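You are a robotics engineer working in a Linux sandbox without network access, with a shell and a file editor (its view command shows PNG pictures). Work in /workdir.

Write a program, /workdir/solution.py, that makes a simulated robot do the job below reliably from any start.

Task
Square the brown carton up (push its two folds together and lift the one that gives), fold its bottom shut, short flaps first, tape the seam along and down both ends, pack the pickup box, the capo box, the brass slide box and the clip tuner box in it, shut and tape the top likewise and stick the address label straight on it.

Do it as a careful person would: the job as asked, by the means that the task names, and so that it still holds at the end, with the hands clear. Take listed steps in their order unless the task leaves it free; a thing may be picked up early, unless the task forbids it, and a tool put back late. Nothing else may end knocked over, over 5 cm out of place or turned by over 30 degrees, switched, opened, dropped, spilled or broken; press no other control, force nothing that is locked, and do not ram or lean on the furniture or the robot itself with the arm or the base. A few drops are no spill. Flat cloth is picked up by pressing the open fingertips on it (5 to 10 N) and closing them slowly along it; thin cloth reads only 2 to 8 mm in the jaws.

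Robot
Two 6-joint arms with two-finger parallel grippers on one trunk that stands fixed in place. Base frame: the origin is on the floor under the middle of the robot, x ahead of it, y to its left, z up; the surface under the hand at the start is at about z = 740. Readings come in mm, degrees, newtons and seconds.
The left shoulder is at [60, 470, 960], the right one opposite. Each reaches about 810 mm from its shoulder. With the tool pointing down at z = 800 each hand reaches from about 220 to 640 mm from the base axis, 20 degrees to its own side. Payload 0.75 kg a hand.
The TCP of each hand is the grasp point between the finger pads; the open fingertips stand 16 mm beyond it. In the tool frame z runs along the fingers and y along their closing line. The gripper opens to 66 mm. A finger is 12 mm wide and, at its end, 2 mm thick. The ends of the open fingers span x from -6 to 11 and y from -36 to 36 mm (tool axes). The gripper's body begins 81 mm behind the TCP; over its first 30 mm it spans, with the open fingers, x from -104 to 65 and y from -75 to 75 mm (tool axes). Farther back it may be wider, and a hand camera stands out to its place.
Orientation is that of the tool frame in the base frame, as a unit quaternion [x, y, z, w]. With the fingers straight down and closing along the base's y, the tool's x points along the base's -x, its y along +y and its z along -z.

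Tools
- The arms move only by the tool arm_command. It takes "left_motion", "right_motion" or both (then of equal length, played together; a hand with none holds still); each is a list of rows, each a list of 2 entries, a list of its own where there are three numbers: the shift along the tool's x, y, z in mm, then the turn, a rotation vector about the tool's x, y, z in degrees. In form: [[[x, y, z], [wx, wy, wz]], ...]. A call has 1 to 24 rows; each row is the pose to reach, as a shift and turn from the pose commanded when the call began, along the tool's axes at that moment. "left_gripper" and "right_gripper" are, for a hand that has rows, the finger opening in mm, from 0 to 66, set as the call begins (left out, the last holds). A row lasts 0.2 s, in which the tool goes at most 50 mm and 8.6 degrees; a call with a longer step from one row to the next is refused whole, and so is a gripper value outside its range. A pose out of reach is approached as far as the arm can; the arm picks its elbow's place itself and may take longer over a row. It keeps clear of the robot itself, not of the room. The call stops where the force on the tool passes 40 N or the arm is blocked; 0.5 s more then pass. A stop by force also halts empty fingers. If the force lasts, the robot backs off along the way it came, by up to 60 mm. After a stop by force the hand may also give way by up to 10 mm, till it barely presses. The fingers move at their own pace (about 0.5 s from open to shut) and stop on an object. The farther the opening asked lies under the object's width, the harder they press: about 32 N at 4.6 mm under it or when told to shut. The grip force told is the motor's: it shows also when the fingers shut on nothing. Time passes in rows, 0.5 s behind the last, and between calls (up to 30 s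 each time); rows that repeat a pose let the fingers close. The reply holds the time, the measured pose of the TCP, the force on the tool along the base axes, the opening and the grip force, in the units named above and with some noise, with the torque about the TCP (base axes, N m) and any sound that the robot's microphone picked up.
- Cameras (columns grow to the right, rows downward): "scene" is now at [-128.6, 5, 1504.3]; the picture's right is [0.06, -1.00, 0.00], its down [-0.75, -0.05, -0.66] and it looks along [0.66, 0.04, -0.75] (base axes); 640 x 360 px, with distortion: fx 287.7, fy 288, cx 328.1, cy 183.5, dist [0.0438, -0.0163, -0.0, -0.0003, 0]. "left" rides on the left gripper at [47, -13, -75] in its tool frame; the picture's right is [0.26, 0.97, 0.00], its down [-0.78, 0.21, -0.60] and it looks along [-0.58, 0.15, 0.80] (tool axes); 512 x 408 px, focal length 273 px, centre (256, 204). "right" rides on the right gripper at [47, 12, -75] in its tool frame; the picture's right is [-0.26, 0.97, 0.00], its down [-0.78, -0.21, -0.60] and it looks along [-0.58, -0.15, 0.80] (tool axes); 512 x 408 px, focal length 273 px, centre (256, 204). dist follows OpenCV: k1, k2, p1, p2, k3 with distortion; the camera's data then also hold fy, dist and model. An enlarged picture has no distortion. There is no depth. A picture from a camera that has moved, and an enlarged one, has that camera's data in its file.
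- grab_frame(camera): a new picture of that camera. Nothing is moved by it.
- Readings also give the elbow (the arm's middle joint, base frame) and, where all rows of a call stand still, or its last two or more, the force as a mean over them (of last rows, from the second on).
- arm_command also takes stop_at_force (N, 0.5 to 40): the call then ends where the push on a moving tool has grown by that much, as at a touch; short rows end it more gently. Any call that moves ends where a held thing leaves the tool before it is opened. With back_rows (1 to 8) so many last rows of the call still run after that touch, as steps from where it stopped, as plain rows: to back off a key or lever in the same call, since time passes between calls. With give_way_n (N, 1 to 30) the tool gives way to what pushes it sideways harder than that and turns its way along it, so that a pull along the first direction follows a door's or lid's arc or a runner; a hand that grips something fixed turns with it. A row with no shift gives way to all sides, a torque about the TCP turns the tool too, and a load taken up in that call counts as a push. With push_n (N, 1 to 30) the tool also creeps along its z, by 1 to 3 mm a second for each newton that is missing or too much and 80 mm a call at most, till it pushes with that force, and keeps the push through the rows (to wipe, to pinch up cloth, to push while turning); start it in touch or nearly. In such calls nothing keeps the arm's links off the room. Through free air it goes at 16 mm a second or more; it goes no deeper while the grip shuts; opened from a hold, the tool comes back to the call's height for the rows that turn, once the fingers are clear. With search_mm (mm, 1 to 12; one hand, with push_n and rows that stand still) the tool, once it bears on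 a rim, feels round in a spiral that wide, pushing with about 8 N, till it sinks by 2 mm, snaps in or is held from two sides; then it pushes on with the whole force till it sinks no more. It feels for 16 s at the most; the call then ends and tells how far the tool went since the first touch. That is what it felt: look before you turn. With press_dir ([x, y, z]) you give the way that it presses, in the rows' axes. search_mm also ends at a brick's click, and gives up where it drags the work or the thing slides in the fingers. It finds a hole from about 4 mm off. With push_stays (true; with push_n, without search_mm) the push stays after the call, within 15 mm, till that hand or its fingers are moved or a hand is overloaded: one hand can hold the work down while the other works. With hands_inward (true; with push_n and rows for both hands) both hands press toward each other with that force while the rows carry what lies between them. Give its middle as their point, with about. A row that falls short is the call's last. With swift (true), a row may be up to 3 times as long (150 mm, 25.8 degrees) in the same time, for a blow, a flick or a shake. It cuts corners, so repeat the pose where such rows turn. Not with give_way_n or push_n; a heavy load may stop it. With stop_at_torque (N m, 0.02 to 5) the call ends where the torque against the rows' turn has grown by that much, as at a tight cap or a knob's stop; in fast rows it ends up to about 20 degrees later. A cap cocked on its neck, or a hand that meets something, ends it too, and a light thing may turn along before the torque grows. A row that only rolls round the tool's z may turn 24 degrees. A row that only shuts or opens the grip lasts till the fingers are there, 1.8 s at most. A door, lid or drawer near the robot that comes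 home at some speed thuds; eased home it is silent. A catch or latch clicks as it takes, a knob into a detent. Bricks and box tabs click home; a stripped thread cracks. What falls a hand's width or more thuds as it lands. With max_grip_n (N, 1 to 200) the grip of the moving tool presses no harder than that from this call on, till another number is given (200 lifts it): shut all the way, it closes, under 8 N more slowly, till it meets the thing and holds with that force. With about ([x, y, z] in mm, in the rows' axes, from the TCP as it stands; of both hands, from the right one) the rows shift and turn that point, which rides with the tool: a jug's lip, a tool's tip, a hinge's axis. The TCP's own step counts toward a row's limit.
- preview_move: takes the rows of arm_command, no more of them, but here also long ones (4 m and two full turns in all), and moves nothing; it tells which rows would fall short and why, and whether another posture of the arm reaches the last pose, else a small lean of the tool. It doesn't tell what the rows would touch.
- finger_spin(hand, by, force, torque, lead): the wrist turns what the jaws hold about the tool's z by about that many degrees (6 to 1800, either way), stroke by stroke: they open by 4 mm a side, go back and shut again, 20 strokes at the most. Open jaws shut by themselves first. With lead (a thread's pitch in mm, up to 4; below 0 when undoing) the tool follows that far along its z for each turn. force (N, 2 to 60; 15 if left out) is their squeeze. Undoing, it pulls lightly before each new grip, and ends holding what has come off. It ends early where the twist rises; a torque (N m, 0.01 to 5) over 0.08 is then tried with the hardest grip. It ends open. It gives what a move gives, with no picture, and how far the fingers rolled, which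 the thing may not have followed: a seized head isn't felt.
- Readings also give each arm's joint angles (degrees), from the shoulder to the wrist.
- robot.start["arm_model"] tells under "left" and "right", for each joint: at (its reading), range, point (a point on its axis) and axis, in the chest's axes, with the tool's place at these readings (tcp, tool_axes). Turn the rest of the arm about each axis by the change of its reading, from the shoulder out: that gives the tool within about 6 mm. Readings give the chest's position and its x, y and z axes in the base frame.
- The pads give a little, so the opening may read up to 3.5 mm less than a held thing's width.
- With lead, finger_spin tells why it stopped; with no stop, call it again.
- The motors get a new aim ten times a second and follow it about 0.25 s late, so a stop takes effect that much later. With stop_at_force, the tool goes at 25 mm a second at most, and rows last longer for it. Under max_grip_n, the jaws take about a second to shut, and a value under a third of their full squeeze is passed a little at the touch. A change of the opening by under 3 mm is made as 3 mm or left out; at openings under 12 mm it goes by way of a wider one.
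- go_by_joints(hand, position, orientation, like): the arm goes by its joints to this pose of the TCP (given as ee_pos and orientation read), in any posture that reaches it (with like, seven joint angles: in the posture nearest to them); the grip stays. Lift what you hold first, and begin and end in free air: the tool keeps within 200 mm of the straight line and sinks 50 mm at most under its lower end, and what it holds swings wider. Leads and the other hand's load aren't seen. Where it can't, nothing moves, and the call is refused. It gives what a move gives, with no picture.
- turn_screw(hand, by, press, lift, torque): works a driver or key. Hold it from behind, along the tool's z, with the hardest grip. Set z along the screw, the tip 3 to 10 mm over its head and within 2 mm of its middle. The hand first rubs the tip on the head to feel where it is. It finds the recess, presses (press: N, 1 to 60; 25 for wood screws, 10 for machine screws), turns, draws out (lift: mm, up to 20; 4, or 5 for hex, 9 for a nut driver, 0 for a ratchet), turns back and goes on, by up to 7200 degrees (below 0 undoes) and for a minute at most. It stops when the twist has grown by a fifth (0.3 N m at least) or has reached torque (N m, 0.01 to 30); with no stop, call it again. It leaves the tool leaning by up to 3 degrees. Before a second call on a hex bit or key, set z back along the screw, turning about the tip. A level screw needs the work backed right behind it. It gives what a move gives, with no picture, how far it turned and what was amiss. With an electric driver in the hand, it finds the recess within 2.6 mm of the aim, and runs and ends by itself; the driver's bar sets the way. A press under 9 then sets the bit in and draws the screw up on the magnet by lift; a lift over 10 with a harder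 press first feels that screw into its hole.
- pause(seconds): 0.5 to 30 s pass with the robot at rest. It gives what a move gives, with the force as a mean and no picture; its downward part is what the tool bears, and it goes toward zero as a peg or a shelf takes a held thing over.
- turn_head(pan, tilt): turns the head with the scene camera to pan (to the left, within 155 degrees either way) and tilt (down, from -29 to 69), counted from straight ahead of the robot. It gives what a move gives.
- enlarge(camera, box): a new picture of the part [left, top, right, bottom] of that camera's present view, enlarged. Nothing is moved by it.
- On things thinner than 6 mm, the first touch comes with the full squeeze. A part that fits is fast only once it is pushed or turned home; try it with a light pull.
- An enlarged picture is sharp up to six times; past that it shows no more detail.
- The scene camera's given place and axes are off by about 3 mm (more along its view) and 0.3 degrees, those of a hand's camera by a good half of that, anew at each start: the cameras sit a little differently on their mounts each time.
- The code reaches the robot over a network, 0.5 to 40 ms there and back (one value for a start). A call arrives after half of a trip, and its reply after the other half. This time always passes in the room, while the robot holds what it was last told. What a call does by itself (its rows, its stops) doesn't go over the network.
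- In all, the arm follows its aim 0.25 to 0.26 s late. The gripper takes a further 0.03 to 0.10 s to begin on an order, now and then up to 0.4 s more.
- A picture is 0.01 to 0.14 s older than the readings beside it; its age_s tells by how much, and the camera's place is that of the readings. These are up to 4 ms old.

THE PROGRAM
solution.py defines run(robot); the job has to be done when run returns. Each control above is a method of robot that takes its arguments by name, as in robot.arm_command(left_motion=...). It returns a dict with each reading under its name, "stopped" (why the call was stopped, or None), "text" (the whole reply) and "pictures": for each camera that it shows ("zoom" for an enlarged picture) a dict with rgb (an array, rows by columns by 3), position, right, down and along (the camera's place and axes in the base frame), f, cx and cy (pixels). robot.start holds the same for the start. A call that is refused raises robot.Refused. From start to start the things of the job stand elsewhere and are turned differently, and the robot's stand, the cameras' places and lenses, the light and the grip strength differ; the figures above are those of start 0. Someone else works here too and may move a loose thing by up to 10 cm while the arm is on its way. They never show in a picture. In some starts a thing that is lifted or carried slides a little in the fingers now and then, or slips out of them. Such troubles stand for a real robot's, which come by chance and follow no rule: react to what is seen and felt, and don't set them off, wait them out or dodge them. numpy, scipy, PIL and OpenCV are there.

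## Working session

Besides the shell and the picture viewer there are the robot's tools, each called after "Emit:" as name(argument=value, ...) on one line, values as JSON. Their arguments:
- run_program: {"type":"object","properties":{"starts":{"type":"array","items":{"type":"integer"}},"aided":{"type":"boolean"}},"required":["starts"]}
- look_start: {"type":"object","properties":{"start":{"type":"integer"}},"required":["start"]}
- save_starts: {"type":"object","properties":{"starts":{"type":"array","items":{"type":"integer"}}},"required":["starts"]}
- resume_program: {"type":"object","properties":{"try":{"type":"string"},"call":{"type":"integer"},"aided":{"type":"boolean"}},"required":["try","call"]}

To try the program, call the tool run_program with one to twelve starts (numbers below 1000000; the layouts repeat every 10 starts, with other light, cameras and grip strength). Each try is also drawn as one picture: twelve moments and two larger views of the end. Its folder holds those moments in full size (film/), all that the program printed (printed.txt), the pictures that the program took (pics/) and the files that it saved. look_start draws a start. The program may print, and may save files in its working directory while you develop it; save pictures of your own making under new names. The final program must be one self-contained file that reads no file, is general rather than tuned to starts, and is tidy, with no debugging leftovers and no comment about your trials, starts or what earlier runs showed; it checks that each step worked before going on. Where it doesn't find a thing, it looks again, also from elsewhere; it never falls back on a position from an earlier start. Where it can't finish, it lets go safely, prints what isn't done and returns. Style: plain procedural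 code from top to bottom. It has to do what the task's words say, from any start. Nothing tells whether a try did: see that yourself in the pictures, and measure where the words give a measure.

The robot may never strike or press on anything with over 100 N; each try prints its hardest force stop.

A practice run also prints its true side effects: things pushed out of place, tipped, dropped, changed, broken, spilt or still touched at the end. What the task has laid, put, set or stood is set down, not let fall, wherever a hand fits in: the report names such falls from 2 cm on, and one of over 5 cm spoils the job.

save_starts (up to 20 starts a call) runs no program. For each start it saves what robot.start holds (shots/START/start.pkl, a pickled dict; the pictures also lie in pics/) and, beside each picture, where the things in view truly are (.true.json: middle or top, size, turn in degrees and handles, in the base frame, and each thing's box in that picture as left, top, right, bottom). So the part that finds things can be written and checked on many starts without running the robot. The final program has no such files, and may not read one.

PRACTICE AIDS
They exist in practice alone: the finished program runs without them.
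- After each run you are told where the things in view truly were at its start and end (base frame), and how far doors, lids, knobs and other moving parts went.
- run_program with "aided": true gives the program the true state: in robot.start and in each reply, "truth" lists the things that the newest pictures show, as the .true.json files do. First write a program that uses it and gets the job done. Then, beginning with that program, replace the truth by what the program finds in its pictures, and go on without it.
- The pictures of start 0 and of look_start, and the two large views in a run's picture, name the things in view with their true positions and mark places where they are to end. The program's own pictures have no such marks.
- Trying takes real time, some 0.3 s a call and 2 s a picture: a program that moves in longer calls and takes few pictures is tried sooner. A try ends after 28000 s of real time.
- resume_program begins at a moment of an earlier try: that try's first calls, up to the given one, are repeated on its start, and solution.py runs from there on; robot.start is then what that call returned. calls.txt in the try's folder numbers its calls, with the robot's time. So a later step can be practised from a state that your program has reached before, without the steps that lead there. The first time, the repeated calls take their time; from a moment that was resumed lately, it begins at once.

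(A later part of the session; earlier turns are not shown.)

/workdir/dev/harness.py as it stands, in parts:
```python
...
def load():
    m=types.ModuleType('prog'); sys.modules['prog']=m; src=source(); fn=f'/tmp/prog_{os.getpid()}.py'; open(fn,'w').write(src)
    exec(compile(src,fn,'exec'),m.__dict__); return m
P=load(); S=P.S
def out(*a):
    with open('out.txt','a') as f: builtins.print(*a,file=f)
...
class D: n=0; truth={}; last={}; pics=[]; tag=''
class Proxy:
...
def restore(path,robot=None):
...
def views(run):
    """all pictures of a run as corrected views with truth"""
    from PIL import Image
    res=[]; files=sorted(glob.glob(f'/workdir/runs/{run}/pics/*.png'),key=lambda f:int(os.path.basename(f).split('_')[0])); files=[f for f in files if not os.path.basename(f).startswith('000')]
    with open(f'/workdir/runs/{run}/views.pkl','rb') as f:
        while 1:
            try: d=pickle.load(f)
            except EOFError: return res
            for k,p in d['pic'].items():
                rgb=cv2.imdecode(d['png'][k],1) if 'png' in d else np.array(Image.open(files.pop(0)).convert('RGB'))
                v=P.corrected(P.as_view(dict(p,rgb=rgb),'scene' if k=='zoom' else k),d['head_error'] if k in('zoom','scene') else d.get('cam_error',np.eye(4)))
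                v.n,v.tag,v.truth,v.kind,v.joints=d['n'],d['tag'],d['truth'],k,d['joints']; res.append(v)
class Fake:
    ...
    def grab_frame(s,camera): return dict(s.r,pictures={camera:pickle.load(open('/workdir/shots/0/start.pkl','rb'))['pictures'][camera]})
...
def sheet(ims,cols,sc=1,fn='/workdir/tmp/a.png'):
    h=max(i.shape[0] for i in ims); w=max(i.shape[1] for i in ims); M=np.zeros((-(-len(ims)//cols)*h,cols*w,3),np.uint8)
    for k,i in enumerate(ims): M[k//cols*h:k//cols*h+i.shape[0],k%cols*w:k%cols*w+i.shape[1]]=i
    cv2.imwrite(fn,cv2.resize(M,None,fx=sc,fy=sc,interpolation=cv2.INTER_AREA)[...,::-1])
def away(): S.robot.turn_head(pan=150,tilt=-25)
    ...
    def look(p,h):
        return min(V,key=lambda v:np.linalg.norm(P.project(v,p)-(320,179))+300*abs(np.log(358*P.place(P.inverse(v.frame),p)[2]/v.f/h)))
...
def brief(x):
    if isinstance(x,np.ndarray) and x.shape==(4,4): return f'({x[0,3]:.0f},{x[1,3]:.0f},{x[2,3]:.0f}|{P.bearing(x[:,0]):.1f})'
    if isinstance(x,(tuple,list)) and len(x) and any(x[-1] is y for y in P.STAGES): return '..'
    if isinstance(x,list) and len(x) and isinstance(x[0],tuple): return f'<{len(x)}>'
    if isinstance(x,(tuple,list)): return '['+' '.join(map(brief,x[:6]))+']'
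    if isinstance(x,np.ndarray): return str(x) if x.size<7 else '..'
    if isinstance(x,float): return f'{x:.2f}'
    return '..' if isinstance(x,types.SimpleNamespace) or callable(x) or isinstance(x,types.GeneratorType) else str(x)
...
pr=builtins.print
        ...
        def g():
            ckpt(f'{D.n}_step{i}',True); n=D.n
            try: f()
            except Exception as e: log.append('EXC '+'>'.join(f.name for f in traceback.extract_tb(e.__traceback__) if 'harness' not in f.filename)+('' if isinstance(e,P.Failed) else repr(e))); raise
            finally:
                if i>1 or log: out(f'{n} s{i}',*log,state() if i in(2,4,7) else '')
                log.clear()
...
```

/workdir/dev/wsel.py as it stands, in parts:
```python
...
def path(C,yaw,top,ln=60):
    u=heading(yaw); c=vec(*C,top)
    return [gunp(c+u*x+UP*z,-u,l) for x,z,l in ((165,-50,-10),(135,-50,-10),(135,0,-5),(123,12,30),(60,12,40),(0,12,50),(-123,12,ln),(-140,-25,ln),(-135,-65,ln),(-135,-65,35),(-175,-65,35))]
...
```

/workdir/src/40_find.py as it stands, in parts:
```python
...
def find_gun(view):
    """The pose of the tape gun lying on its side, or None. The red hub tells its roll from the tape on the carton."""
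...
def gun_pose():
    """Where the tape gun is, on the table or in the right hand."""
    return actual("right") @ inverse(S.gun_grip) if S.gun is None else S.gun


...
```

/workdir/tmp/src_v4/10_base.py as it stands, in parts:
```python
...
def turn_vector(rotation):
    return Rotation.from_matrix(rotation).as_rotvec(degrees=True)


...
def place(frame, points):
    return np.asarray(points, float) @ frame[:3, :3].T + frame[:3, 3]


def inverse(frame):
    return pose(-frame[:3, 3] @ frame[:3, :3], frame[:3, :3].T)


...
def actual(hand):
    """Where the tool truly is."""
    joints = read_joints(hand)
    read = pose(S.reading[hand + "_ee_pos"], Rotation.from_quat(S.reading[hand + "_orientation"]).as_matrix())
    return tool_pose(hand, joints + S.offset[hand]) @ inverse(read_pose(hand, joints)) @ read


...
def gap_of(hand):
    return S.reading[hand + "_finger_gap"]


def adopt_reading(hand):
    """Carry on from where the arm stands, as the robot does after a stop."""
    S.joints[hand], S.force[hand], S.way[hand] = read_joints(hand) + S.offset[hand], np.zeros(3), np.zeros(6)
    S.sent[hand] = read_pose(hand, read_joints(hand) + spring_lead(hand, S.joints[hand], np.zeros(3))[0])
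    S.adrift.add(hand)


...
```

View /workdir/runs/140_start612/film.png

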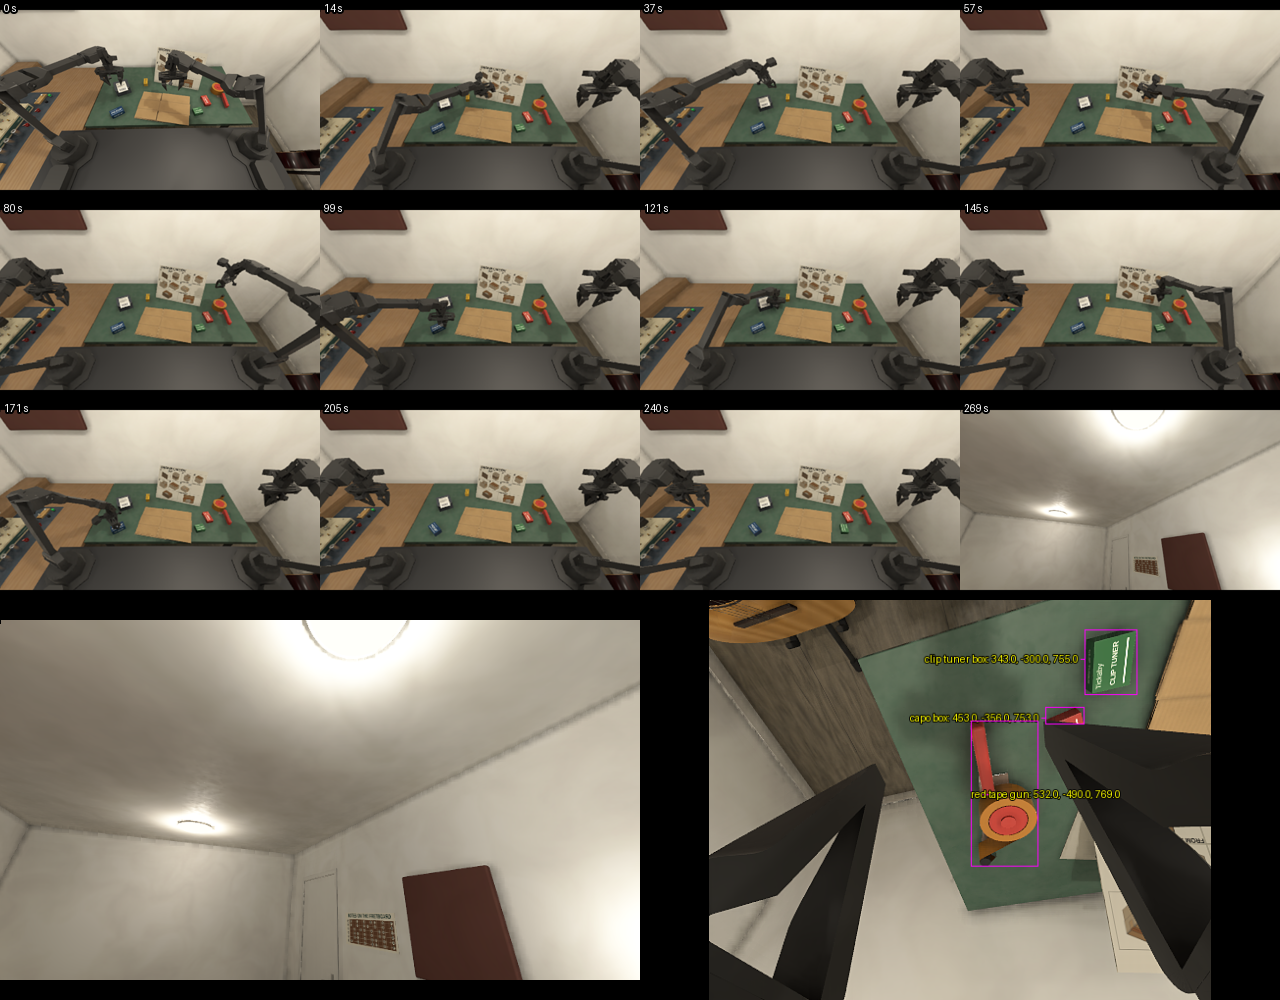

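```bash
cd /workdir && cat src/50_boxes.py
```

```text
# ---------------------------------------------------------------- moving the boxes

def corners_of(item):
    frame, size = item
    return place(frame, cuboid(size)[-2:].reshape(-1, 3))


def rim_of(item):
    """Points along a block's upper and lower edges."""
    corners = corners_of(item).reshape(2, 4, 3)
    return np.linspace(corners, np.roll(corners, 1, axis=1), 4, endpoint=False).reshape(-1, 3)


def box_grips(size):
    """Tool poses, in a box's frame, that grip it across its width; the plainest come first."""
    return [flat_pose(0, 0, end, 0) @ tip_at(vec(share * size[0], 0, max(size[2] - depth, 6)), pointing(0, pitch))
            for depth, pitch in [*product([23], range(0, 49, 12)), (10, 0), (10, 24)]
            for share in (0, 0.14, -0.14, 0.28, -0.28) for end in (0, 180)]


def room_to_lower(hand, tool, height, gap, blocks):
    """The clearance of the hand, that far open, as it comes straight down to the pose; less if the arm is cramped."""
    way = [shifted(tool, UP * z) for z in np.linspace(height, 0, height // 20 + 1)]
    ease = path_joints(hand, way)[1] / 2
    if ease < 2:
        return ease
    return min(ease, clearance(np.vstack([place(tool, hand_points(gap)) for tool in way]), blocks))


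def was_blocked(frame):
    return any(apart(frame, blocked) < 8 and turned(frame, blocked) < 8 for blocked in S.blocked)


def plan_carry(name, goals, walls=None, frame=None):
    """A hand, its grip on the box, and the first of the goals (pose, height to come from) that it can take it to."""
    frame, size = S.blocks[name][0] if frame is None else frame, S.blocks[name][1]
    others = [item for key, item in S.blocks.items() if key != name]
    picks = [(room_to_lower(hand, frame @ held, 60, min(size[1] + 12, 66), others), hand, held)
             for held in box_grips(size) for hand in HANDS if not was_blocked(frame @ held)]
    picks = sorted((pick for pick in picks if pick[0] > 2), key=lambda pick: -min(pick[0], 5.5))
    for goal, height in goals:
        for (_, hand, held), either in product(picks, (goal, goal @ flat_pose(0, 0, 180, 0))):
            if not was_blocked(goal) and room_to_lower(hand, either @ held, height, size[1] + 8, walls or others) > 2:
                return hand, held, either, height
    return None


def box_again(view, name, frame, size):
    """The pose of a box in a new picture, or None if it does not show where it was thought to be.

    Glare can take the colour from its top, so its white print counts as well.
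    """
    masks = colours(view)
    coloured = np.any([masks[colour] for colour in COLOURS], axis=0)
    weights = np.select([masks[BOXES[name][0]] | masks["white"], coloured, masks["dark"]], [1, -1, -0.6], 0.2)
    change, share = refit(view, frame, size, weights)
    return frame @ flat_pose(*change, 0) if np.abs(change).max() < 10 and share > -0.3 else None


def holds(hand, size):
    return abs(gap_of(hand) - size[1] + 1) < 5


def pick_box(name, hand, held):
    """Look at the box from above, grip it and lift it. False if it is no longer there or was missed."""
    frame, size = S.blocks[name]
    travel(hand, shifted(frame @ held, UP * 60), gap=66)
    for height in (60, 33):
        move(**{hand: shifted(frame @ held, UP * height)}, step=15)
        seen = box_again(hand_look(hand), name, frame, size)
        frame = box_again(look(frame[:3, 3], 260), name, frame, size) if seen is None else seen
        if frame is None:
            return False
    for height in (16, 0):
        if move(**{hand: shifted(frame @ held, UP * height)}, step=8, hold=1, grips={hand: min(size[1] + 12, 66)}) \
                or np.linalg.norm(lag(hand)) > 6:
            break
    else:
        grip(hand, 0)
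    if S.gap[hand] > 0 or not holds(hand, size):
        S.blocked.append(S.blocks[name][0] @ held)
        grip(hand, 66)
        nudge(hand, UP * 60, step=15)
        return False
    S.held[hand], S.load[hand] = place(inverse(held), rim_of(block(np.eye(4), size))), (1.0, TIP)
    del S.blocks[name]
    if nudge(hand, UP * 50, step=12) and not holds(hand, size):
        empty_hand(hand)
        return False
    return True


def empty_hand(hand):
    S.held[hand], S.load[hand], S.contact[hand] = np.zeros((0, 3)), (0.0, TIP), TIP


def lower_box(hand, tool, height):
    """Lower the hand till the box in it stands. Returns how high over the pose that was."""
    for z in [*range(height - 40, 15, -40), 10, 4, -1, -5]:
        if move(**{hand: shifted(tool, UP * z)}, step=12) or lag(hand)[2] > 4 + z / 25:
            break
    return actual(hand)[2, 3] - tool[2, 3]


def carry_box(name, hand, held, goal, height):
    """Take a box to the goal and set it down there, or back where it was if something is in the way."""
    home, size = S.blocks[name]
    if not pick_box(name, hand, held):
        return
    for frame, above in ((goal, height), (home, 60)):
        travel(hand, shifted(frame @ held, UP * above), pace=0.7)
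        if not holds(hand, size):
            break
        if lower_box(hand, frame @ held, above) < 18 or frame is home:
            grip(hand, min(size[1] + 10, 66))
            S.blocks[name] = block(frame, size)
            empty_hand(hand)
        move(**{hand: shifted(frame @ held, UP * above)}, step=15)
        if name in S.blocks:
            break
        S.blocked += [goal, goal @ flat_pose(0, 0, 180, 0)]
    empty_hand(hand)


def free_spots(name, zone, handy=False):
    """Places on the bare table, away from the zone's points, where a box could wait; the nearest come first."""
    frame, size = S.blocks[name]
    view = look(vec(440, np.sign(frame[1, 3]) * 360, TABLE), 620)
    masks = colours(view)
    bare = cv2.dilate(masks["table"].astype(np.uint8), np.ones((3, 3))) | outline(view, place(frame, cuboid(size + 8)))
    others = [item for key, item in S.blocks.items() if key not in (name, "table")]
    wish = vec(400, 280 * np.sign(frame[1, 3]), TABLE) if handy else frame[:3, 3]
    spots = [vec(x, y * np.sign(frame[1, 3]), TABLE) for x in range(260, 660, 20) for y in range(120, 620, 20)]
    for spot in sorted(spots, key=lambda spot: np.linalg.norm(spot - wish)):
        for yaw in (0, 90, 45, 135):
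            goal = flat_pose(*spot[:2], yaw)
            points = rim_of(block(goal, size + (10, 30, 0)))
            columns, rows = project(view, points[points[:, 2] < TABLE + 1]).astype(int).T
            if in_picture(view, points) and bare[rows, columns].all() \
                    and clearance(points, others) > 8 and clearance(zone, [block(goal, size)]) > 16:
                yield goal, 60


def clear_zone(zone):
    """Set aside the boxes that lie at these points."""
    for _ in range(12):
        in_the_way = [name for name in S.unpacked if clearance(zone, [S.blocks[name]]) < 7]
        if not in_the_way:
            return
        for name in in_the_way:
            plan = plan_carry(name, free_spots(name, zone))
            if plan:
                carry_box(name, *plan)
                break
        else:
            break
        survey()
    raise Failed("no room could be made for the carton")
```

```bash
cd /workdir && cat > tmp/t612.py <<'E'
import sys; sys.path.insert(0,'/workdir/dev')
from harness import *
V=views('140_start612'); last=None
for v in V:
    t=(v.truth or {}).get('brass slide box')
    if t and t['centre']!=last: pr(v.n,v.kind,t['centre'],t['yaw']); last=t['centre']
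restore('140_start612/ck_125_carry_box.pkl')
for k,b in S.blocks.items(): pr(k,brief(b[0]),b[1])
pr([(v.n,v.kind) for v in V if 120<v.n<140])
sheet([v.rgb for v in V if 122<v.n<137][:8],4,.6)
E
python3 tmp/t612.py; sed -n 122,138p runs/140_start612/calls.txt | tr '\n' ';'; grep -n "def square_carton" -A45 src/60_square.py | cut -d- -f2-; grep -n "def pack_boxes" -B32 -A40 src/75_flip.py | cut -d- -f2-
```

```text
6 scene [680.0, 151.0, 757.0] -177.0
129 left [756.0, 166.0, 757.0] -179.0
table (600,0,540|0.0) [1200. 2400.  200.]
stand (0,0,633|0.0) [ 360. 1400.  200.]
leaflet (708,-122,700|-16.8) [160. 480. 315.]
roll (566,-485,740|-3.8) [104. 104.  54.]
handle (439,-502,740|-3.8) [130.  22.  46.]
roller (643,-535,740|-3.8) [80. 60. 56.]
feeder (584,343,740|24.0) [124. 118.  75.]
label (524,316,740|24.0) [34. 80. 78.]
capo (451,-359,740|10.2) [95. 50. 26.]
brass slide (680,152,740|0.2) [72. 34. 34.]
clip tuner (347,-269,740|104.2) [68. 52. 30.]
carton (403,-11,740|-100.8) [413.8 271.   14.6]
pickup (339,361,740|44.6) [95. 54. 36.]
[(123, 'zoom'), (124, 'zoom'), (125, 'zoom'), (129, 'left'), (130, 'zoom'), (133, 'zoom'), (134, 'zoom'), (135, 'zoom'), (136, 'zoom')]
122 192.4 s arm_command;123 192.4 s enlarge;124 192.5 s enlarge;125 192.9 s enlarge;126 198.0 s arm_command;127 198.7 s arm_command;128 199.7 s pause;129 199.8 s grab_frame;130 199.8 s enlarge;131 204.6 s arm_command;132 205.4 s arm_command;133 205.4 s enlarge;134 205.4 s enlarge;135 205.9 s enlarge;136 206.3 s enlarge;137 210.3 s arm_command;138 211.0 s arm_command;154:def square_carton():
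    pushes = cycle([(14, 2.9), (15, 1.9), (15, 3.9), (16, 2.9)])
    survey()
    for _ in range(12):
        park(*HANDS)
        fold, angle = see_tube()
        if abs(angle - 90) < 5:
            return
        if angle > 70:
            travel("right", on_top_wall("right", fold, angle, 40)[0], 60)
            move(right=[on_top_wall("right", fold, angle, 10), on_top_wall("right", fold, angle, force=5)], step=8)
            sway_tube(fold, angle, 145 if angle < 90 else 35)
            continue
        angle, goal = 2.5 if angle < 6 else angle, place_to_open(fold)
        if angle < 6:
            clear_zone(np.vstack([flat_zone(between(fold, goal, share)) for share in (0.5, 1)] + [work_zone()]))
        if goal is not fold:
            drag_flat(fold, angle, goal)
            continue
        opened = open_tube(fold, angle, *next(pushes))
        if opened is not None:
            overbend(*opened)
    raise Failed("the carton could not be squared up")


def stand_carton():
    """Take the lying tube by its upper bottom flap and stand it, bottom up, at the work place."""
    for _ in range(3):
        fold, angle = see_tube()
        held = pose((WIDTH * cos(angle) - 45, 24 - TUBE, WIDTH + 4), axes(heading(50), UP))
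        lying, standing = fold @ pose((LENGTH / 2, TUBE / 2, 0)), S.work @ pose(-Y * (WIDTH / 2 + 2))
        midway = flat_pose(*place(S.work, 0 * X)[:2], bearing(fold[:, 0])) @ pose(-Y * (WIDTH / 2 + 2))
        way = [lying @ held @ pose(-UP * 65), lying @ held]
        way += [between(lying, midway, sin(tilt)) @ pose(UP * 12, turn(X, -tilt)) @ held for tilt in range(0, 91, 10)]
        way += [between(midway, standing, share) @ pose(UP * 12, turn(X, -90)) @ held for share in (0.33, 0.67, 1)]
        way += [standing @ pose(-UP, turn(X, -90)) @ held @ pose(-UP * back) for back in (0, 75)]
        way = max(way, [tool @ pose(0, turn(UP, 180)) for tool in way], key=lambda way: path_joints("left", way)[1])
        travel("left", way[0], 60)
        if apart(see_tube()[0], fold) < 12:
            move(left=way[1], step=15)
            grip("left", 0)
            move(left=way[2:-2], step=15, swing=5)
            move(left=way[-2], step=5, hold=1)
            grip("left", 50)
            move(left=way[-1], step=15)
            S.blocks["carton"] = block(S.work, (LENGTH, WIDTH, TUBE))
        under = [(spot, extent) for spot, extent in packed
                 if abs(place(inverse(frame), spot[:3, 3])[0]) < (size[0] + extent[0]) / 2 + 2]
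        level, bearer = max([(item[0][2, 3] + item[1][2], item) for item in under], key=lambda entry: entry[0],
                            default=(FLOOR, None))
        goal = shifted(frame, UP * (level - TABLE))
        steady = bearer is None or clearance([goal[:3, 3] - UP * 10], [bearer]) < -8
        if steady and level + size[2] < TABLE + UPRIGHT - 11:
            spots.append((goal, int(TABLE + UPRIGHT + FLAP + 15 - level)))
    return sorted(spots, key=lambda spot: -spot[1])


def walls_of(footprint):
    """The open carton's four walls with their upright flaps, as obstacles."""
    half = vec(LENGTH, WIDTH, 0) / 2 + 98
    return [block(footprint @ pose(-inward * half), np.where(inward == 0, (600, 600, UPRIGHT + FLAP), 200))
            for inward in INWARD]


def seen_inside(name, hand, footprint):
    """Look down into the carton for a box that has slipped out: roughly where it is in there, or None."""
    for along, aside, pitch in ((-20, 0, -30), (40, -30, -45), (70, 30, -45)):
        tool = footprint @ pose((along * SIDE[hand], aside, 232), pointing(90 + 90 * SIDE[hand], pitch))
        if joint_margin(hand, joints_for(hand, tool)) > 2:
            travel(hand, tool, 66)
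            view = hand_look(hand)
            opening = outline(view, place(footprint, cuboid(vec(LENGTH - 20, WIDTH - 20, 0), low=UPRIGHT + FLAP)))
            for points in blobs(view, colours(view)[BOXES[name][0]] & (opening > 0), TABLE + 55, 400)[:1]:
                middle, _, _, yaw = rectangle(points)
                return block(flat_pose(*middle, yaw, FLOOR), BOXES[name][1])
    return None


110:def pack_boxes():
    for _ in range(14):
        if not S.unpacked:
            break
        survey()
        name, footprint = S.unpacked[0], see_carton(UPRIGHT, [OPEN])[0] @ pose(-UP * UPRIGHT)
        inside = packing_spots(name, footprint), walls_of(footprint)
        halfway = (spot for spot in free_spots(name, work_zone(), handy=True) if plan_carry(name, *inside, spot[0]))
        plan = plan_carry(name, *inside) or plan_carry(name, halfway)
        need(plan is not None, f"the {name} box is out of reach")
        carry_box(name, *plan)
        lying = S.blocks.get(name) or seen_inside(name, plan[0], footprint)
        if lying and clearance([lying[0][:3, 3]], [S.blocks["carton"]]) < -3:
            S.blocks[name] = lying
            S.unpacked.remove(name)
    need(not S.unpacked, "the boxes could not all be packed")
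    for name in BOXES:
        del S.blocks[name]
```

View /workdir/tmp/a.png

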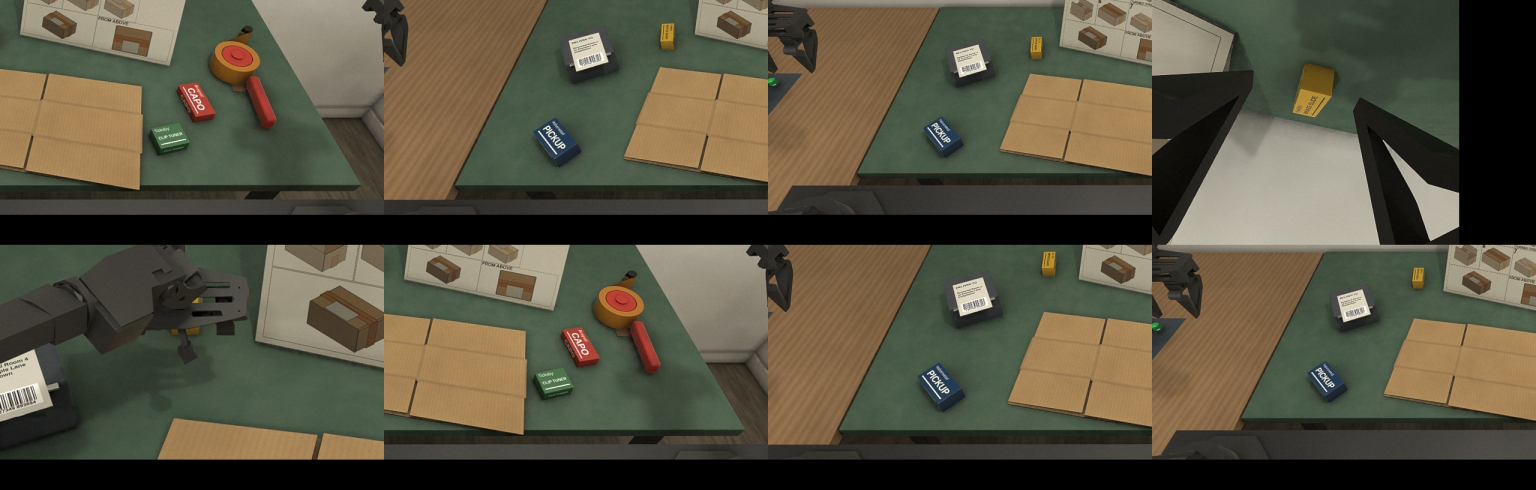

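```bash
cd /workdir && cat > tmp/t628.py <<'E'
import sys; sys.path.insert(0,'/workdir/dev')
from harness import *
V=views('140_start628')
W=[v for v in V if 300<v.n<350]
for v in W:
    t=(v.truth or {}); g=t.get('red tape gun',{}); c=t.get('brown carton',{})
    pr(v.n,v.kind,g.get('centre'),g.get('yaw'),g.get('tilt'),'|',c.get('centre'),c.get('yaw'),c.get('tilt'))
sheet([v.rgb for v in W][:9],3,.8)
E
python3 tmp/t628.py; sed -n 305,347p runs/140_start628/calls.txt | awk 'NR>1{printf "%s:%.1f:%s  ", $1,$2-p,substr($4,1,3)}{p=$2}'; grep -n "def drag_flat" -A24 src/60_square.py | cut -d- -f2-; grep -n "def hold_shut" -B3 -A20 src/65_flaps.py | cut -d- -f2-
```

```text
302 zoom None None None | [341.0, -130.0, 876.0] -36.0 90
305 zoom [404.0, -346.0, 769.0] 10.0 0 | [341.0, -130.0, 876.0] -36.0 90
315 zoom [580.0, -165.0, 1115.0] -74.0 86 | [343.0, -128.0, 876.0] -36.0 90
317 zoom [570.0, -188.0, 1089.0] 167.0 90 | [343.0, -128.0, 876.0] -36.0 90
322 zoom [481.0, -138.0, 1093.0] -91.0 71 | [343.0, -128.0, 876.0] -36.0 90
325 zoom [494.0, -151.0, 1099.0] -104.0 59 | [343.0, -129.0, 876.0] -36.0 90
328 zoom [492.0, -151.0, 1099.0] -106.0 58 | [343.0, -128.0, 876.0] -36.0 90
306:2.8:arm  307:1.8:arm  308:1.5:arm  309:5.0:arm  310:2.1:arm  311:2.2:arm  312:2.1:arm  313:2.2:arm  314:4.1:arm  315:0.1:enl  316:1.2:arm  317:0.0:enl  318:3.0:arm  319:1.3:arm  320:5.5:arm  321:2.0:arm  322:0.0:enl  323:2.2:arm  324:2.9:arm  325:0.0:enl  326:3.2:arm  327:3.4:arm  328:0.0:enl  329:3.6:arm  330:3.7:arm  331:1.4:arm  332:4.8:arm  333:0.8:go_  334:5.4:arm  335:2.9:arm  336:2.8:arm  337:1.5:arm  338:1.8:arm  339:1.3:arm  340:5.5:arm  341:3.5:arm  342:1.4:arm  343:1.3:arm  344:0.8:go_  345:5.4:arm  346:1.7:arm  347:0.7:arm  80:def drag_flat(seen, angle, goal):
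    """Press on the flat carton, on its near side if it lies far off, and slide it to the goal."""
    nearer = pose(-Y * np.clip(place(seen, X * 310)[0] - 470, 0, 100))
    fold, goal = seen @ nearer, goal @ nearer
    for hand in HANDS:
        travel(hand, on_flat(fold, angle, 60)[hand][0], 60)
    if apart(see_tube()[0], seen) < 14:
        pressed = [on_flat(fold, a, force=5) for a in (angle, angle / 2, 2)]
        move_both([on_flat(fold, angle, 10)] + pressed, step=8, hold=1)
        move_both([on_flat(between(fold, goal, share), 2, force=5) for share in (0.25, 0.5, 0.75, 1)], step=10, swing=2)
        move_both([on_flat(goal, angle, height) for height in (5, 60)], step=12)


def leave_folds(fold, angle, lifted):
    """Let the lifted fold down again and take the hands off."""
    if not S.adrift:
        move_both([at_folds(fold, a, 4) for a in np.linspace(lifted, angle, 5)], step=10)
    move_both([{hand: tip_at(fingertips(hand) + UP * z - fold[:3, 0] * SIDE[hand] * 14, aim(hand)[:3, :3])
                for hand in HANDS} for z in (1, 90)], step=12)


def opened_to(angle):
    """The lying tube, if it is seen to be opened about so far."""
    found = find_tube(look(vec(430, 20, TABLE + 60), 520))
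    return found[:2] if found is not None and abs(found[1] - angle) < 15 else None
    return tip_at(on_flap(BACK, angle, -60) + vec(0, -28, height), pointing(0, 45))


84:def hold_shut(top):
    """Press both long flaps down, and leave the left hand on them."""
    front = {angle: tip_at(on_flap(FRONT, angle, 60), pointing(115, 42)) for angle in range(30, 91, 10)}
    travel("right", top @ shifted(front[30], vec(0, -15, 55)), 0)
    travel("left", top @ seam_hold(30, 55), 56)
    move(right=[at(top, front[angle], UP * (30 - angle) / 10) for angle in front], step=8, hold=1)
    move(left=[at(top, seam_hold(angle), UP * (30 - angle) / 7) for angle in front], step=8, hold=1)
    move(left=at(top, seam_hold(90), -UP * 11), right=top @ shifted(front[90], vec(0, -10, 50)), step=8)
    S.busy.add("left")
    rim = top[2, 3] - TABLE
    S.blocks["carton"] = block(shifted(top, -UP * rim), (LENGTH + 6, WIDTH + 6, rim + 5))
    park("right")


def shift_carton(top, angles):
    """Pinch an upright flap and draw the carton over the table, as far toward the work place as the arm can."""
    start, rim, ways = flat_pose(*top[:2, 3], bearing(top[:, 0])), top[2, 3] - TABLE, []
    for flap in [flap for flap in (FRONT, BACK, LEFT, RIGHT) if abs(angles[flap]) < 15]:
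        edge = UP * (rim - 2) - INWARD[flap] * (LENGTH, WIDTH, 0) / 2 + (FLAP - 26) * folded(flap, angles[flap])
        for share, hand, end, pitch in product((1, 0.6, 0.3), HANDS, (90, -90), (0, 20, 40)):
            held = tip_at(edge, pointing(bearing(INWARD[flap]) + end, pitch))
```

View /workdir/tmp/a.png

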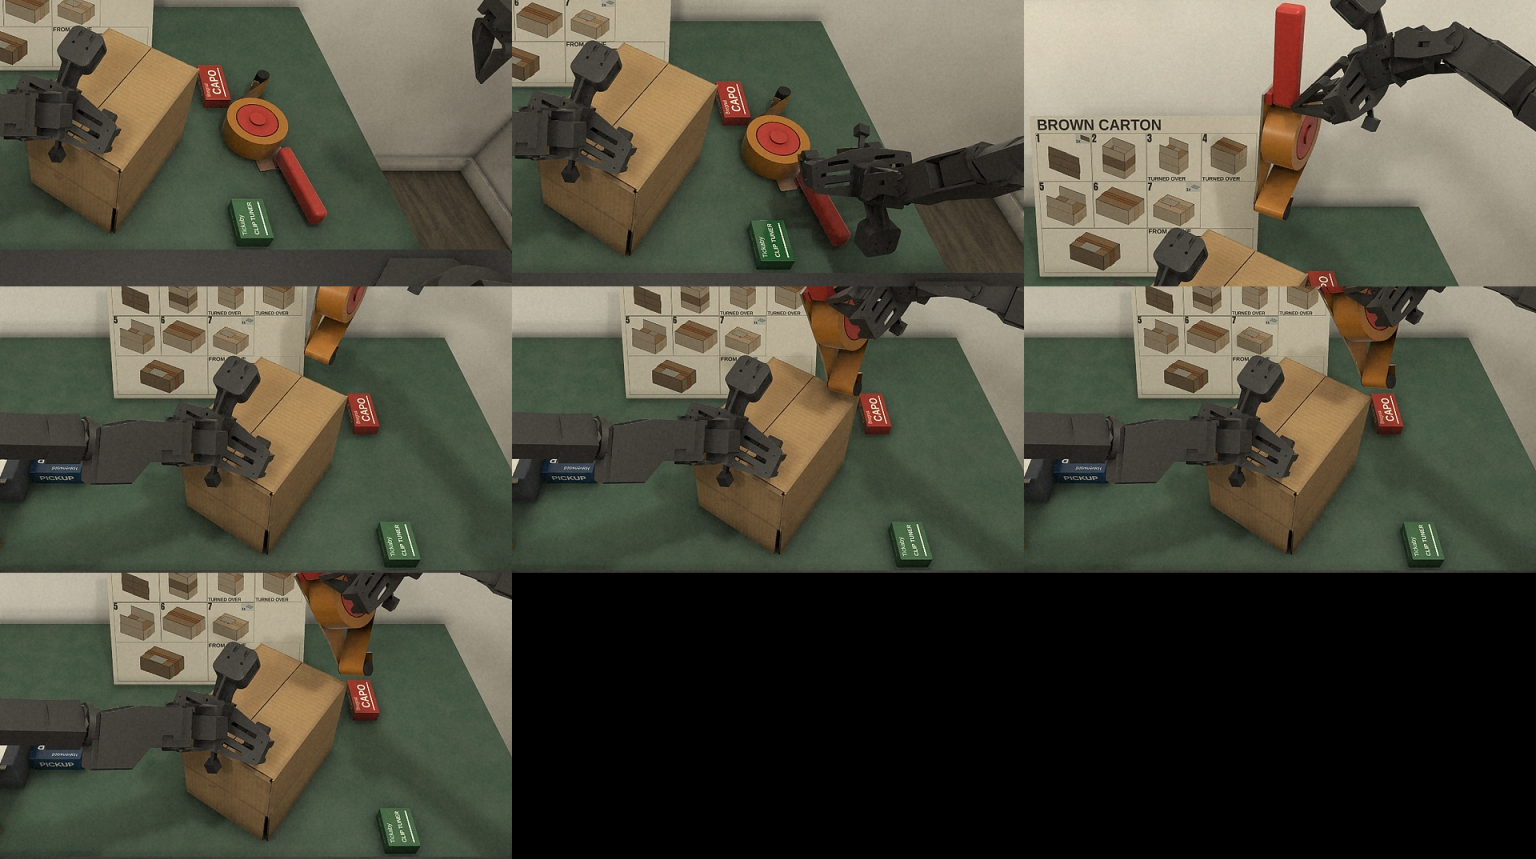

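```bash
cd /workdir && cat > tmp/t628.py <<'E'
import sys; sys.path.insert(0,'/workdir/dev')
from harness import *
V=views('140_start628')
W=[v for v in V if 345<v.n<390]
for v in W:
    t=(v.truth or {}); g=t.get('red tape gun',{})
    if g: pr(v.n,v.kind,g.get('centre'),g.get('yaw'),g.get('tilt'))
pr([(v.n,v.kind) for v in W])
sheet([v.rgb for v in W if v.n in (348,373,376,379,382,385) or v.kind=='right'][:6],3,.7)
for d in sorted(glob.glob('runs/1[34]*_start*')):
    if not os.path.exists(d+'/views.pkl'): continue
    ns=sorted(int(c.split('ck_')[1].split('_')[0]) for c in glob.glob(d+'/ck_*_start_tape.pkl'))
    if not ns: continue
    T={}
    with open(d+'/views.pkl','rb') as f:
        while 1:
            try: x=pickle.load(f)
            except EOFError: break
            g=(x['truth'] or {}).get('red tape gun')
            if g: T[x['n']]=g['tilt']
    pr(d[5:].replace('_start',':'),*[','.join(str(T[k]) for k in sorted(T) if n-2<=k<=n+14) for n in ns],end=' | ')
E
python3 tmp/t628.py
```

```text
[(350, 'zoom'), (351, 'zoom'), (354, 'zoom'), (365, 'zoom'), (372, 'zoom'), (373, 'zoom'), (374, 'zoom'), (375, 'zoom'), (376, 'zoom'), (379, 'right'), (383, 'right')]
130:127 95,90,91 95,90,90 | 130:321 95,90,91 95,90,91 | 130:503 96,89,91 96,90,90 | 130:510 93,91,91 93,90,91 | 130:526 90,89,91 90,90,90 | 130:527 89,90,91 89,90,90 | 130:546 99,89,91 95,90,91 | 130:565 105,89,91 94,90,91 | 130:575 98,89,90 95,89,90 | 130:583 91,90,91 91,90,90 | 130:595 94,89,90 96,90,90 | 130:598 92,90,91 93,89,91 | 137:401 92,90,91 91,91,91 | 137:410 95,90,91 94,89,90 | 137:411 93,90,91 91,90,90 | 137:412 98,90,91 91,91,90 | 137:413 92,90,91 90,89,91 | 137:414 95,90,90 96,90,90 | 137:415 95,90,91 90,90,90 | 137:416 90,90,91 90,90,90 | 137:417 91,90,91 91,90,90 | 137:418 91,90,91 90,90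,90 | 137:419 94,89,91 95,89,90 | 137:428 93,90,91 93,90,91 | 139:601 94,90,90 91,91,90 | 140:601 90,90,91 90,90,91 | 140:610 91,90,90 93,90,91 | 140:611 91,90,91 93,90,91 | 140:613 95,89,89 95,90,91 | 140:614 92,90,91 93,90,91 | 140:615 96,90,91 96,90,90 | 140:616 92,90,91 93,89,91 | 140:617 93,90,90 92,90,90 | 140:618 95,90,91 94,90,91 | 140:619 94,90,91 90,89,90 | 140:628 86,90,71,59,58 | 
```

View /workdir/tmp/a.png

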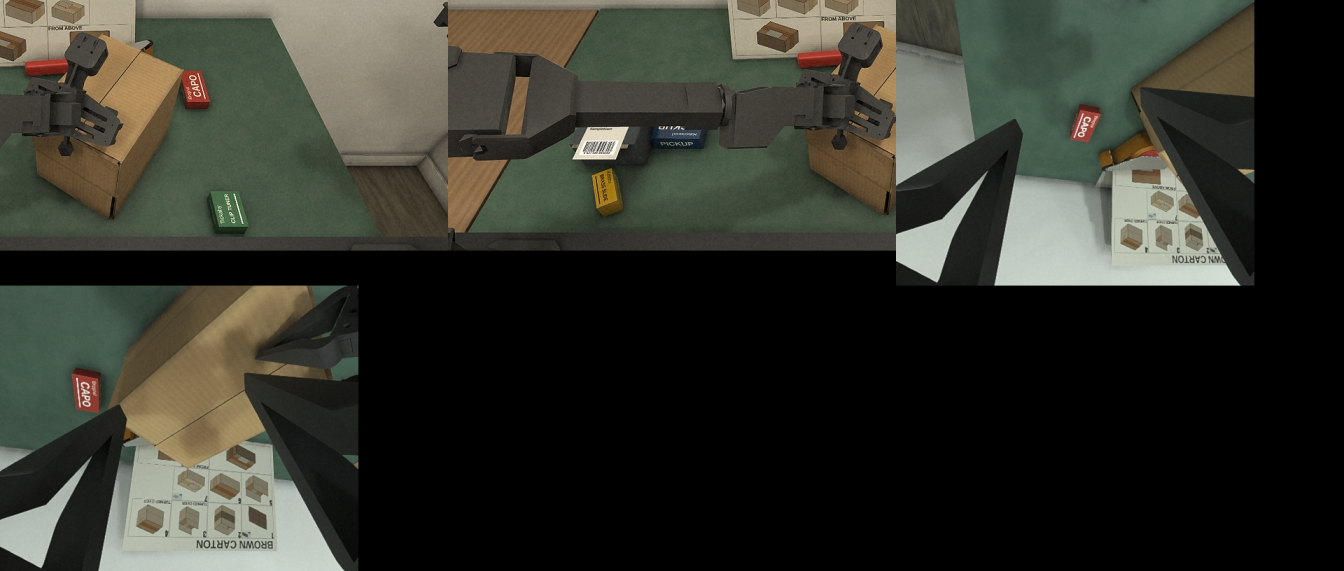

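```bash
cd /workdir && cat > tmp/t628.py <<'E'
import sys; sys.path.insert(0,'/workdir/dev')
from harness import *
rows=[]
for d in sorted(glob.glob('runs/1[34]*_start*')):
    if not os.path.exists(d+'/views.pkl'): continue
    T={}
    with open(d+'/views.pkl','rb') as f:
        while 1:
            try: x=pickle.load(f)
            except EOFError: break
            g=(x['truth'] or {}).get('red tape gun')
            if g: T[x['n']]=g
    for c in sorted(glob.glob(d+'/ck_*_start_tape.pkl')):
        restore(c[5:]); n=D.n; dlt=P.inverse(P.GUN_GRIP)@S.gun_grip
        G=P.gun_pose(); e=P.place(P.inverse(G),T[n+1]['centre']) if n+1 in T else None
        rows.append((d[5:],n,dlt[:3,3],P.turn_vector(dlt[:3,:3]),P.gap_of('right'),S.reading['right_gripper_force'],e))
for r in rows[-24:]: pr(*r)
A=np.array([np.r_[r[2],r[3],r[4],r[5]] for r in rows]); pr('mean',A.mean(0),'min',A.min(0),'max',A.max(0))
ims=[]
for run,ns in (('140_start628',(305,315,322)),('140_start618',(321,331,338))):
    V=views(run)
    for n in ns:
        v=min(V,key=lambda v:abs(v.n-n)); ims.append(v.rgb[:, 200:560] if n not in(305,321) else v.rgb[:,200:560])
sheet(ims,3,1.2)
E
python3 tmp/t628.py
```

```text
137_start428 591 [ 1.1 -0.7 -3.2] [1.  2.8 1.2] 21.6 33.7 [-142.2   48.6    2. ]
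139_start601 311 [-3.   0.2 -1. ] [0.5 4.4 1. ] 21.7 32.2 [-143.3   49.4    3.2]
139_start601 556 [-1.3  0.  -3. ] [-0.1  0.9  0.8] 21.7 32.5 [-142.8   49.6    2.5]
140_start601 314 [-2.2 -0.1 -2.4] [0.2 0.2 0.8] 21.7 33.0 [-142.4   50.4    2.9]
140_start601 581 [-3.9 -0.2 -1.6] [ 0.3 -0.3  1. ] 21.7 33.2 [-138.7   49.3    3.2]
140_start610 239 [ 0.7 -0.5 -2. ] [0.6 0.6 0.3] 21.8 33.1 [-139.5   47.8    2.6]
140_start610 489 [ 0.9 -0.1 -1.7] [0.9 2.9 0.5] 21.8 32.6 [-140.9   48.     3.5]
140_start611 325 [ 0.8 -0.4 -1.5] [-0.1  1.1  0.9] 21.8 29.3 [-141.    50.9    4.6]
140_start611 593 [-0.7  0.2 -1.1] [0.3 3.1 0.9] 21.8 29.0 [-141.5   50.2    5.4]
140_start613 306 [-2. -0. -3.] [0.8 5.8 1.1] 21.8 19.9 [-144.1   49.7    0.7]
140_start613 557 [-2.6 -0.4 -3.4] [1.1 5.4 0.5] 21.8 20.4 [-143.4   50.3    1.9]
140_start614 287 [ 0.2 -0.3 -2.7] [0.4 2.3 0.3] 21.6 33.0 [-141.9   50.1    2.3]
140_start614 539 [-0.9 -0.1 -4.1] [1.  3.2 0.3] 21.6 33.1 [-143.4   49.2    2.6]
140_start615 319 [-1.  -0.1  1.6] [-0.1  5.7  0.2] 21.8 24.2 [-141.3   46.3   -3.6]
140_start615 577 [-0.5  0.2  2.1] [ 0.5  5.4 -0.4] 21.8 24.5 [-141.3   45.9   -4.2]
140_start616 291 [-4.7 -0.1 -5.9] [1.3 2.6 0.4] 21.7 32.9 [-140.8   50.2    1.3]
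140_start616 543 [-1.4 -0.  -3.5] [1.3 3.7 0.4] 21.7 32.4 [-144.    49.6    1.9]
140_start617 319 [-0.4  0.  -3.9] [0.5 3.3 1.4] 21.7 27.2 [-143.2   45.4    2.2]
140_start617 623 [ 0.3 -0.2 -3.6] [0.8 1.9 0.3] 21.7 27.1 [-143.6   47.4    1.8]
140_start618 333 [-0.4  0.1 -1.7] [0.3 4.7 0.7] 21.8 28.1 [-142.1   48.5    5.4]
140_start618 629 [-2.1  0.1 -1.2] [0.3 4.8 0.9] 21.8 28.6 [-141.7   48.9    5.3]
140_start619 311 [ 5.  -0.3 -4.5] [1.1 4.9 1.6] 21.8 25.9 [-142.6   55.7    3.5]
140_start619 562 [ 3.1  0.2 -5.4] [0.5 0.3 1.7] 21.8 25.9 [-143.1   54.5    3.6]
140_start628 316 [ 15.8  -0.  -21.5] [ 1.  -3.8  1. ] 21.8 33.0 [-142.4   48.     2.1]
mean [-0.1 -0.1 -2.4  0.6  3.2  0.5 21.7 29.7] min [ -6.3  -0.7 -21.5  -0.4  -3.8  -0.7  21.6  19.9] max [15.8  0.4  3.   1.8 14.9  1.7 21.9 33.7]
```

View /workdir/tmp/a.png

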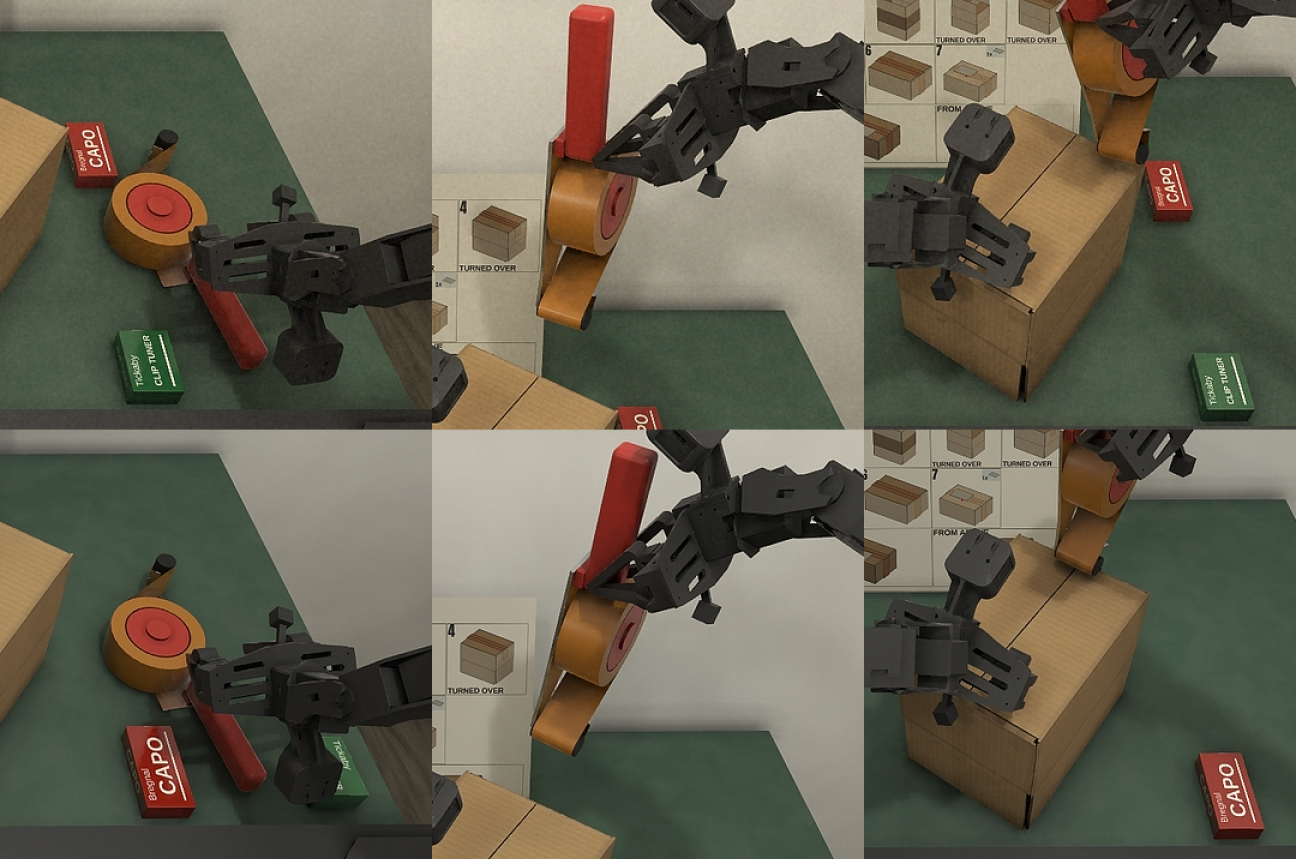

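```bash
cd /workdir && cat > solution.py <<'E'
import sys; sys.path.insert(0,'/workdir/dev')
from harness import *
def run(robot):
    restore('140_start628/ck_292_take_gun.pkl',Proxy(robot)); S.reading=robot.start
    v=[v for v in views('140_start628') if v.n==302][0]; g=P.find_gun(v)
    d=P.inverse(g@P.GUN_GRIP)@P.actual('right')
    out('tool in gun frame',P.place(P.inverse(g),P.actual('right')[:3,3]),'rot',P.turn_vector(d[:3,:3]),'F',S.reading['right_force'],'gap',P.gap_of('right'))
    P.adopt_reading('right'); P.look(P.place(g,P.ROLL_AT),300); S.robot.grab_frame(camera='right'); out(D.last.get('red tape gun'))
    away()
E
```

```text
(no output)
```

Emit:
resume_program(try="140_start628", call=308, aided=true)

```text
start 628: the program ran to its end; ended at 620 s after 3 calls; force stops 0; side effects: parcel back bottom is still touched; parcel front bottom is still touched; parcel gun is still touched; picture: runs/141_start628/film.png
truly, at the start (base frame, mm): brown carton middle [340.0, 135.0, 742.0], turned -90.0 degrees; pickup box middle [365.0, 320.0, 758.0], turned -2.0 degrees; brown carton inside top [295.0, 135.0, 828.0], turned -90.0 degrees; capo box middle [365.0, -218.0, 753.0], turned 2.0 degrees; brass slide box middle [241.0, 356.0, 757.0], turned -155.0 degrees; clip tuner box middle [240.0, -225.0, 755.0], turned 4.0 degrees; address label middle [375.0, 440.0, 815.0], turned -90.0 degrees; label feeder middle [401.0, 440.0, 777.0], turned -90.0 degrees; brown carton back bottom flap middle [246.0, -35.0, 752.0], turned to 0.0 degrees (shut 90.0, open 0.0); brown carton back wall middle [340.0, -35.0, 752.0], turned to 178.0 degrees (shut 90.0, open 0.0); brown carton back top flap middle [434.0, -35.0, 752.0],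 turned to 0.0 degrees (shut 90.0, open 0.0); brown carton front bottom flap middle [246.0, 135.0, 742.0], turned to 0.0 degrees (shut 90.0, open 0.0); brown carton left bottom flap middle [250.0, 170.0, 749.0], turned to 0.0 degrees (shut 90.0, open 0.0); brown carton left wall middle [340.0, 170.0, 749.0], turned to 2.0 degrees (shut 90.0, open 0.0); brown carton front top flap middle [434.0, 135.0, 742.0], turned to 0.0 degrees (shut 90.0, open 0.0); brown carton left top flap middle [430.0, 170.0, 749.0], turned to 0.0 degrees (shut 90.0, open 0.0)
truly, at the end (base frame, mm): brown carton middle [341.0, -130.0, 876.0], turned -36.0 degrees; pickup box middle [417.0, 327.0, 758.0], turned 90.0 degrees; brown carton inside top [392.0, -60.0, 921.0], turned -36.0 degrees; capo box middle [559.0, -280.0, 753.0], turned 0.0 degrees; brass slide box middle [287.0, 426.0, 757.0], turned -153.0 degrees; clip tuner box middle [258.0, -282.0, 755.0], turned 0.0 degrees; address label middle [375.0, 440.0, 815.0], turned -90.0 degrees; brown carton left bottom flap middle [328.0, -14.0, 923.0], turned to 90.0 degrees (shut 90.0, open 0.0); red tape gun middle [392.0, -349.0, 780.0], turned 9.0 degrees; brown carton left wall middle [293.0, 11.0, 876.0], turned to 89.8 degrees (shut 90.0, open 0.0); brown carton front bottom flap middle [367.0, -95.0, 927.0], turned to 90.3 degrees (shut 90.0, open 0.0); brown carton back bottom flap middle [418.0, -24.0, 927.0], turned to 90.3 degrees (shut 90.0, open 0.0); brown carton right bottom flap middle [456.0, -106.0, 923.0], turned to 90.0 degrees (shut 90.0, open 0.0); brown carton left top flap middle [293.0, 11.0, 786.0], turned to 0.0 degrees (shut 90.0, open 0.0); brown carton front top flap middle [342.0, -130.0, 783.0],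 turned to 0.6 degrees (shut 90.0, open 0.0); brown carton right wall middle [491.0, -131.0, 876.0], turned to 89.8 degrees (shut 90.0, open 0.0)
truly, parts that move: brown carton back bottom flap turns from 90 (shut) to 0 (open) degrees: 0 at the start, -1.5 to 90.3 on the way, 90.3 at the end; brown carton back wall turns from 90 (shut) to 0 (open) degrees: 178 at the start, 45 to 178 on the way, 90.2 at the end; brown carton back top flap turns from 90 (shut) to 0 (open) degrees: 0 at the start, -2.1 to 4.4 on the way, 1.4 at the end; brown carton front bottom flap turns from 90 (shut) to 0 (open) degrees: 0 at the start, 0 to 90.3 on the way, 90.3 at the end; brown carton left bottom flap turns from 90 (shut) to 0 (open) degrees: 0 at the start, 0 to 120.8 on the way, 90 at the end; brown carton left wall turns from 90 (shut) to 0 (open) degrees: 2 at the start, 2 to 135 on the way, 89.8 at the end; brown carton front top flap turns from 90 (shut) to 0 (open) degrees: 0 at the start, -2.4 to 3.7 on the way, 0.6 at the end; brown carton left top flap turns from 90 (shut) to 0 (open) degrees: 0 at the start, 0 to 0 on the way, 0 at the end
```

```bash
cd /workdir && cat runs/141_*/out.txt; python3 - <<'E'
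import sys; sys.path.insert(0,'/workdir/dev')
from harness import *
sheet([v.rgb for v in views('141_start628')],2,1)
E
```

```text
tool in gun frame [-186.9   33.4   35.6] rot [ 0.1  6.3 -0.3] F [4.4, 2.1, -9.5] gap 21.8
{'name': 'red tape gun', 'centre': [392.0, -348.0, 780.0], 'size': [307.0, 125.0, 58.0], 'yaw': 9.0, 'tilt': 5, 'foot_top_z': [738.0, 822.0], 'handles': [[303.0, -380.0, 787.0]]}
```

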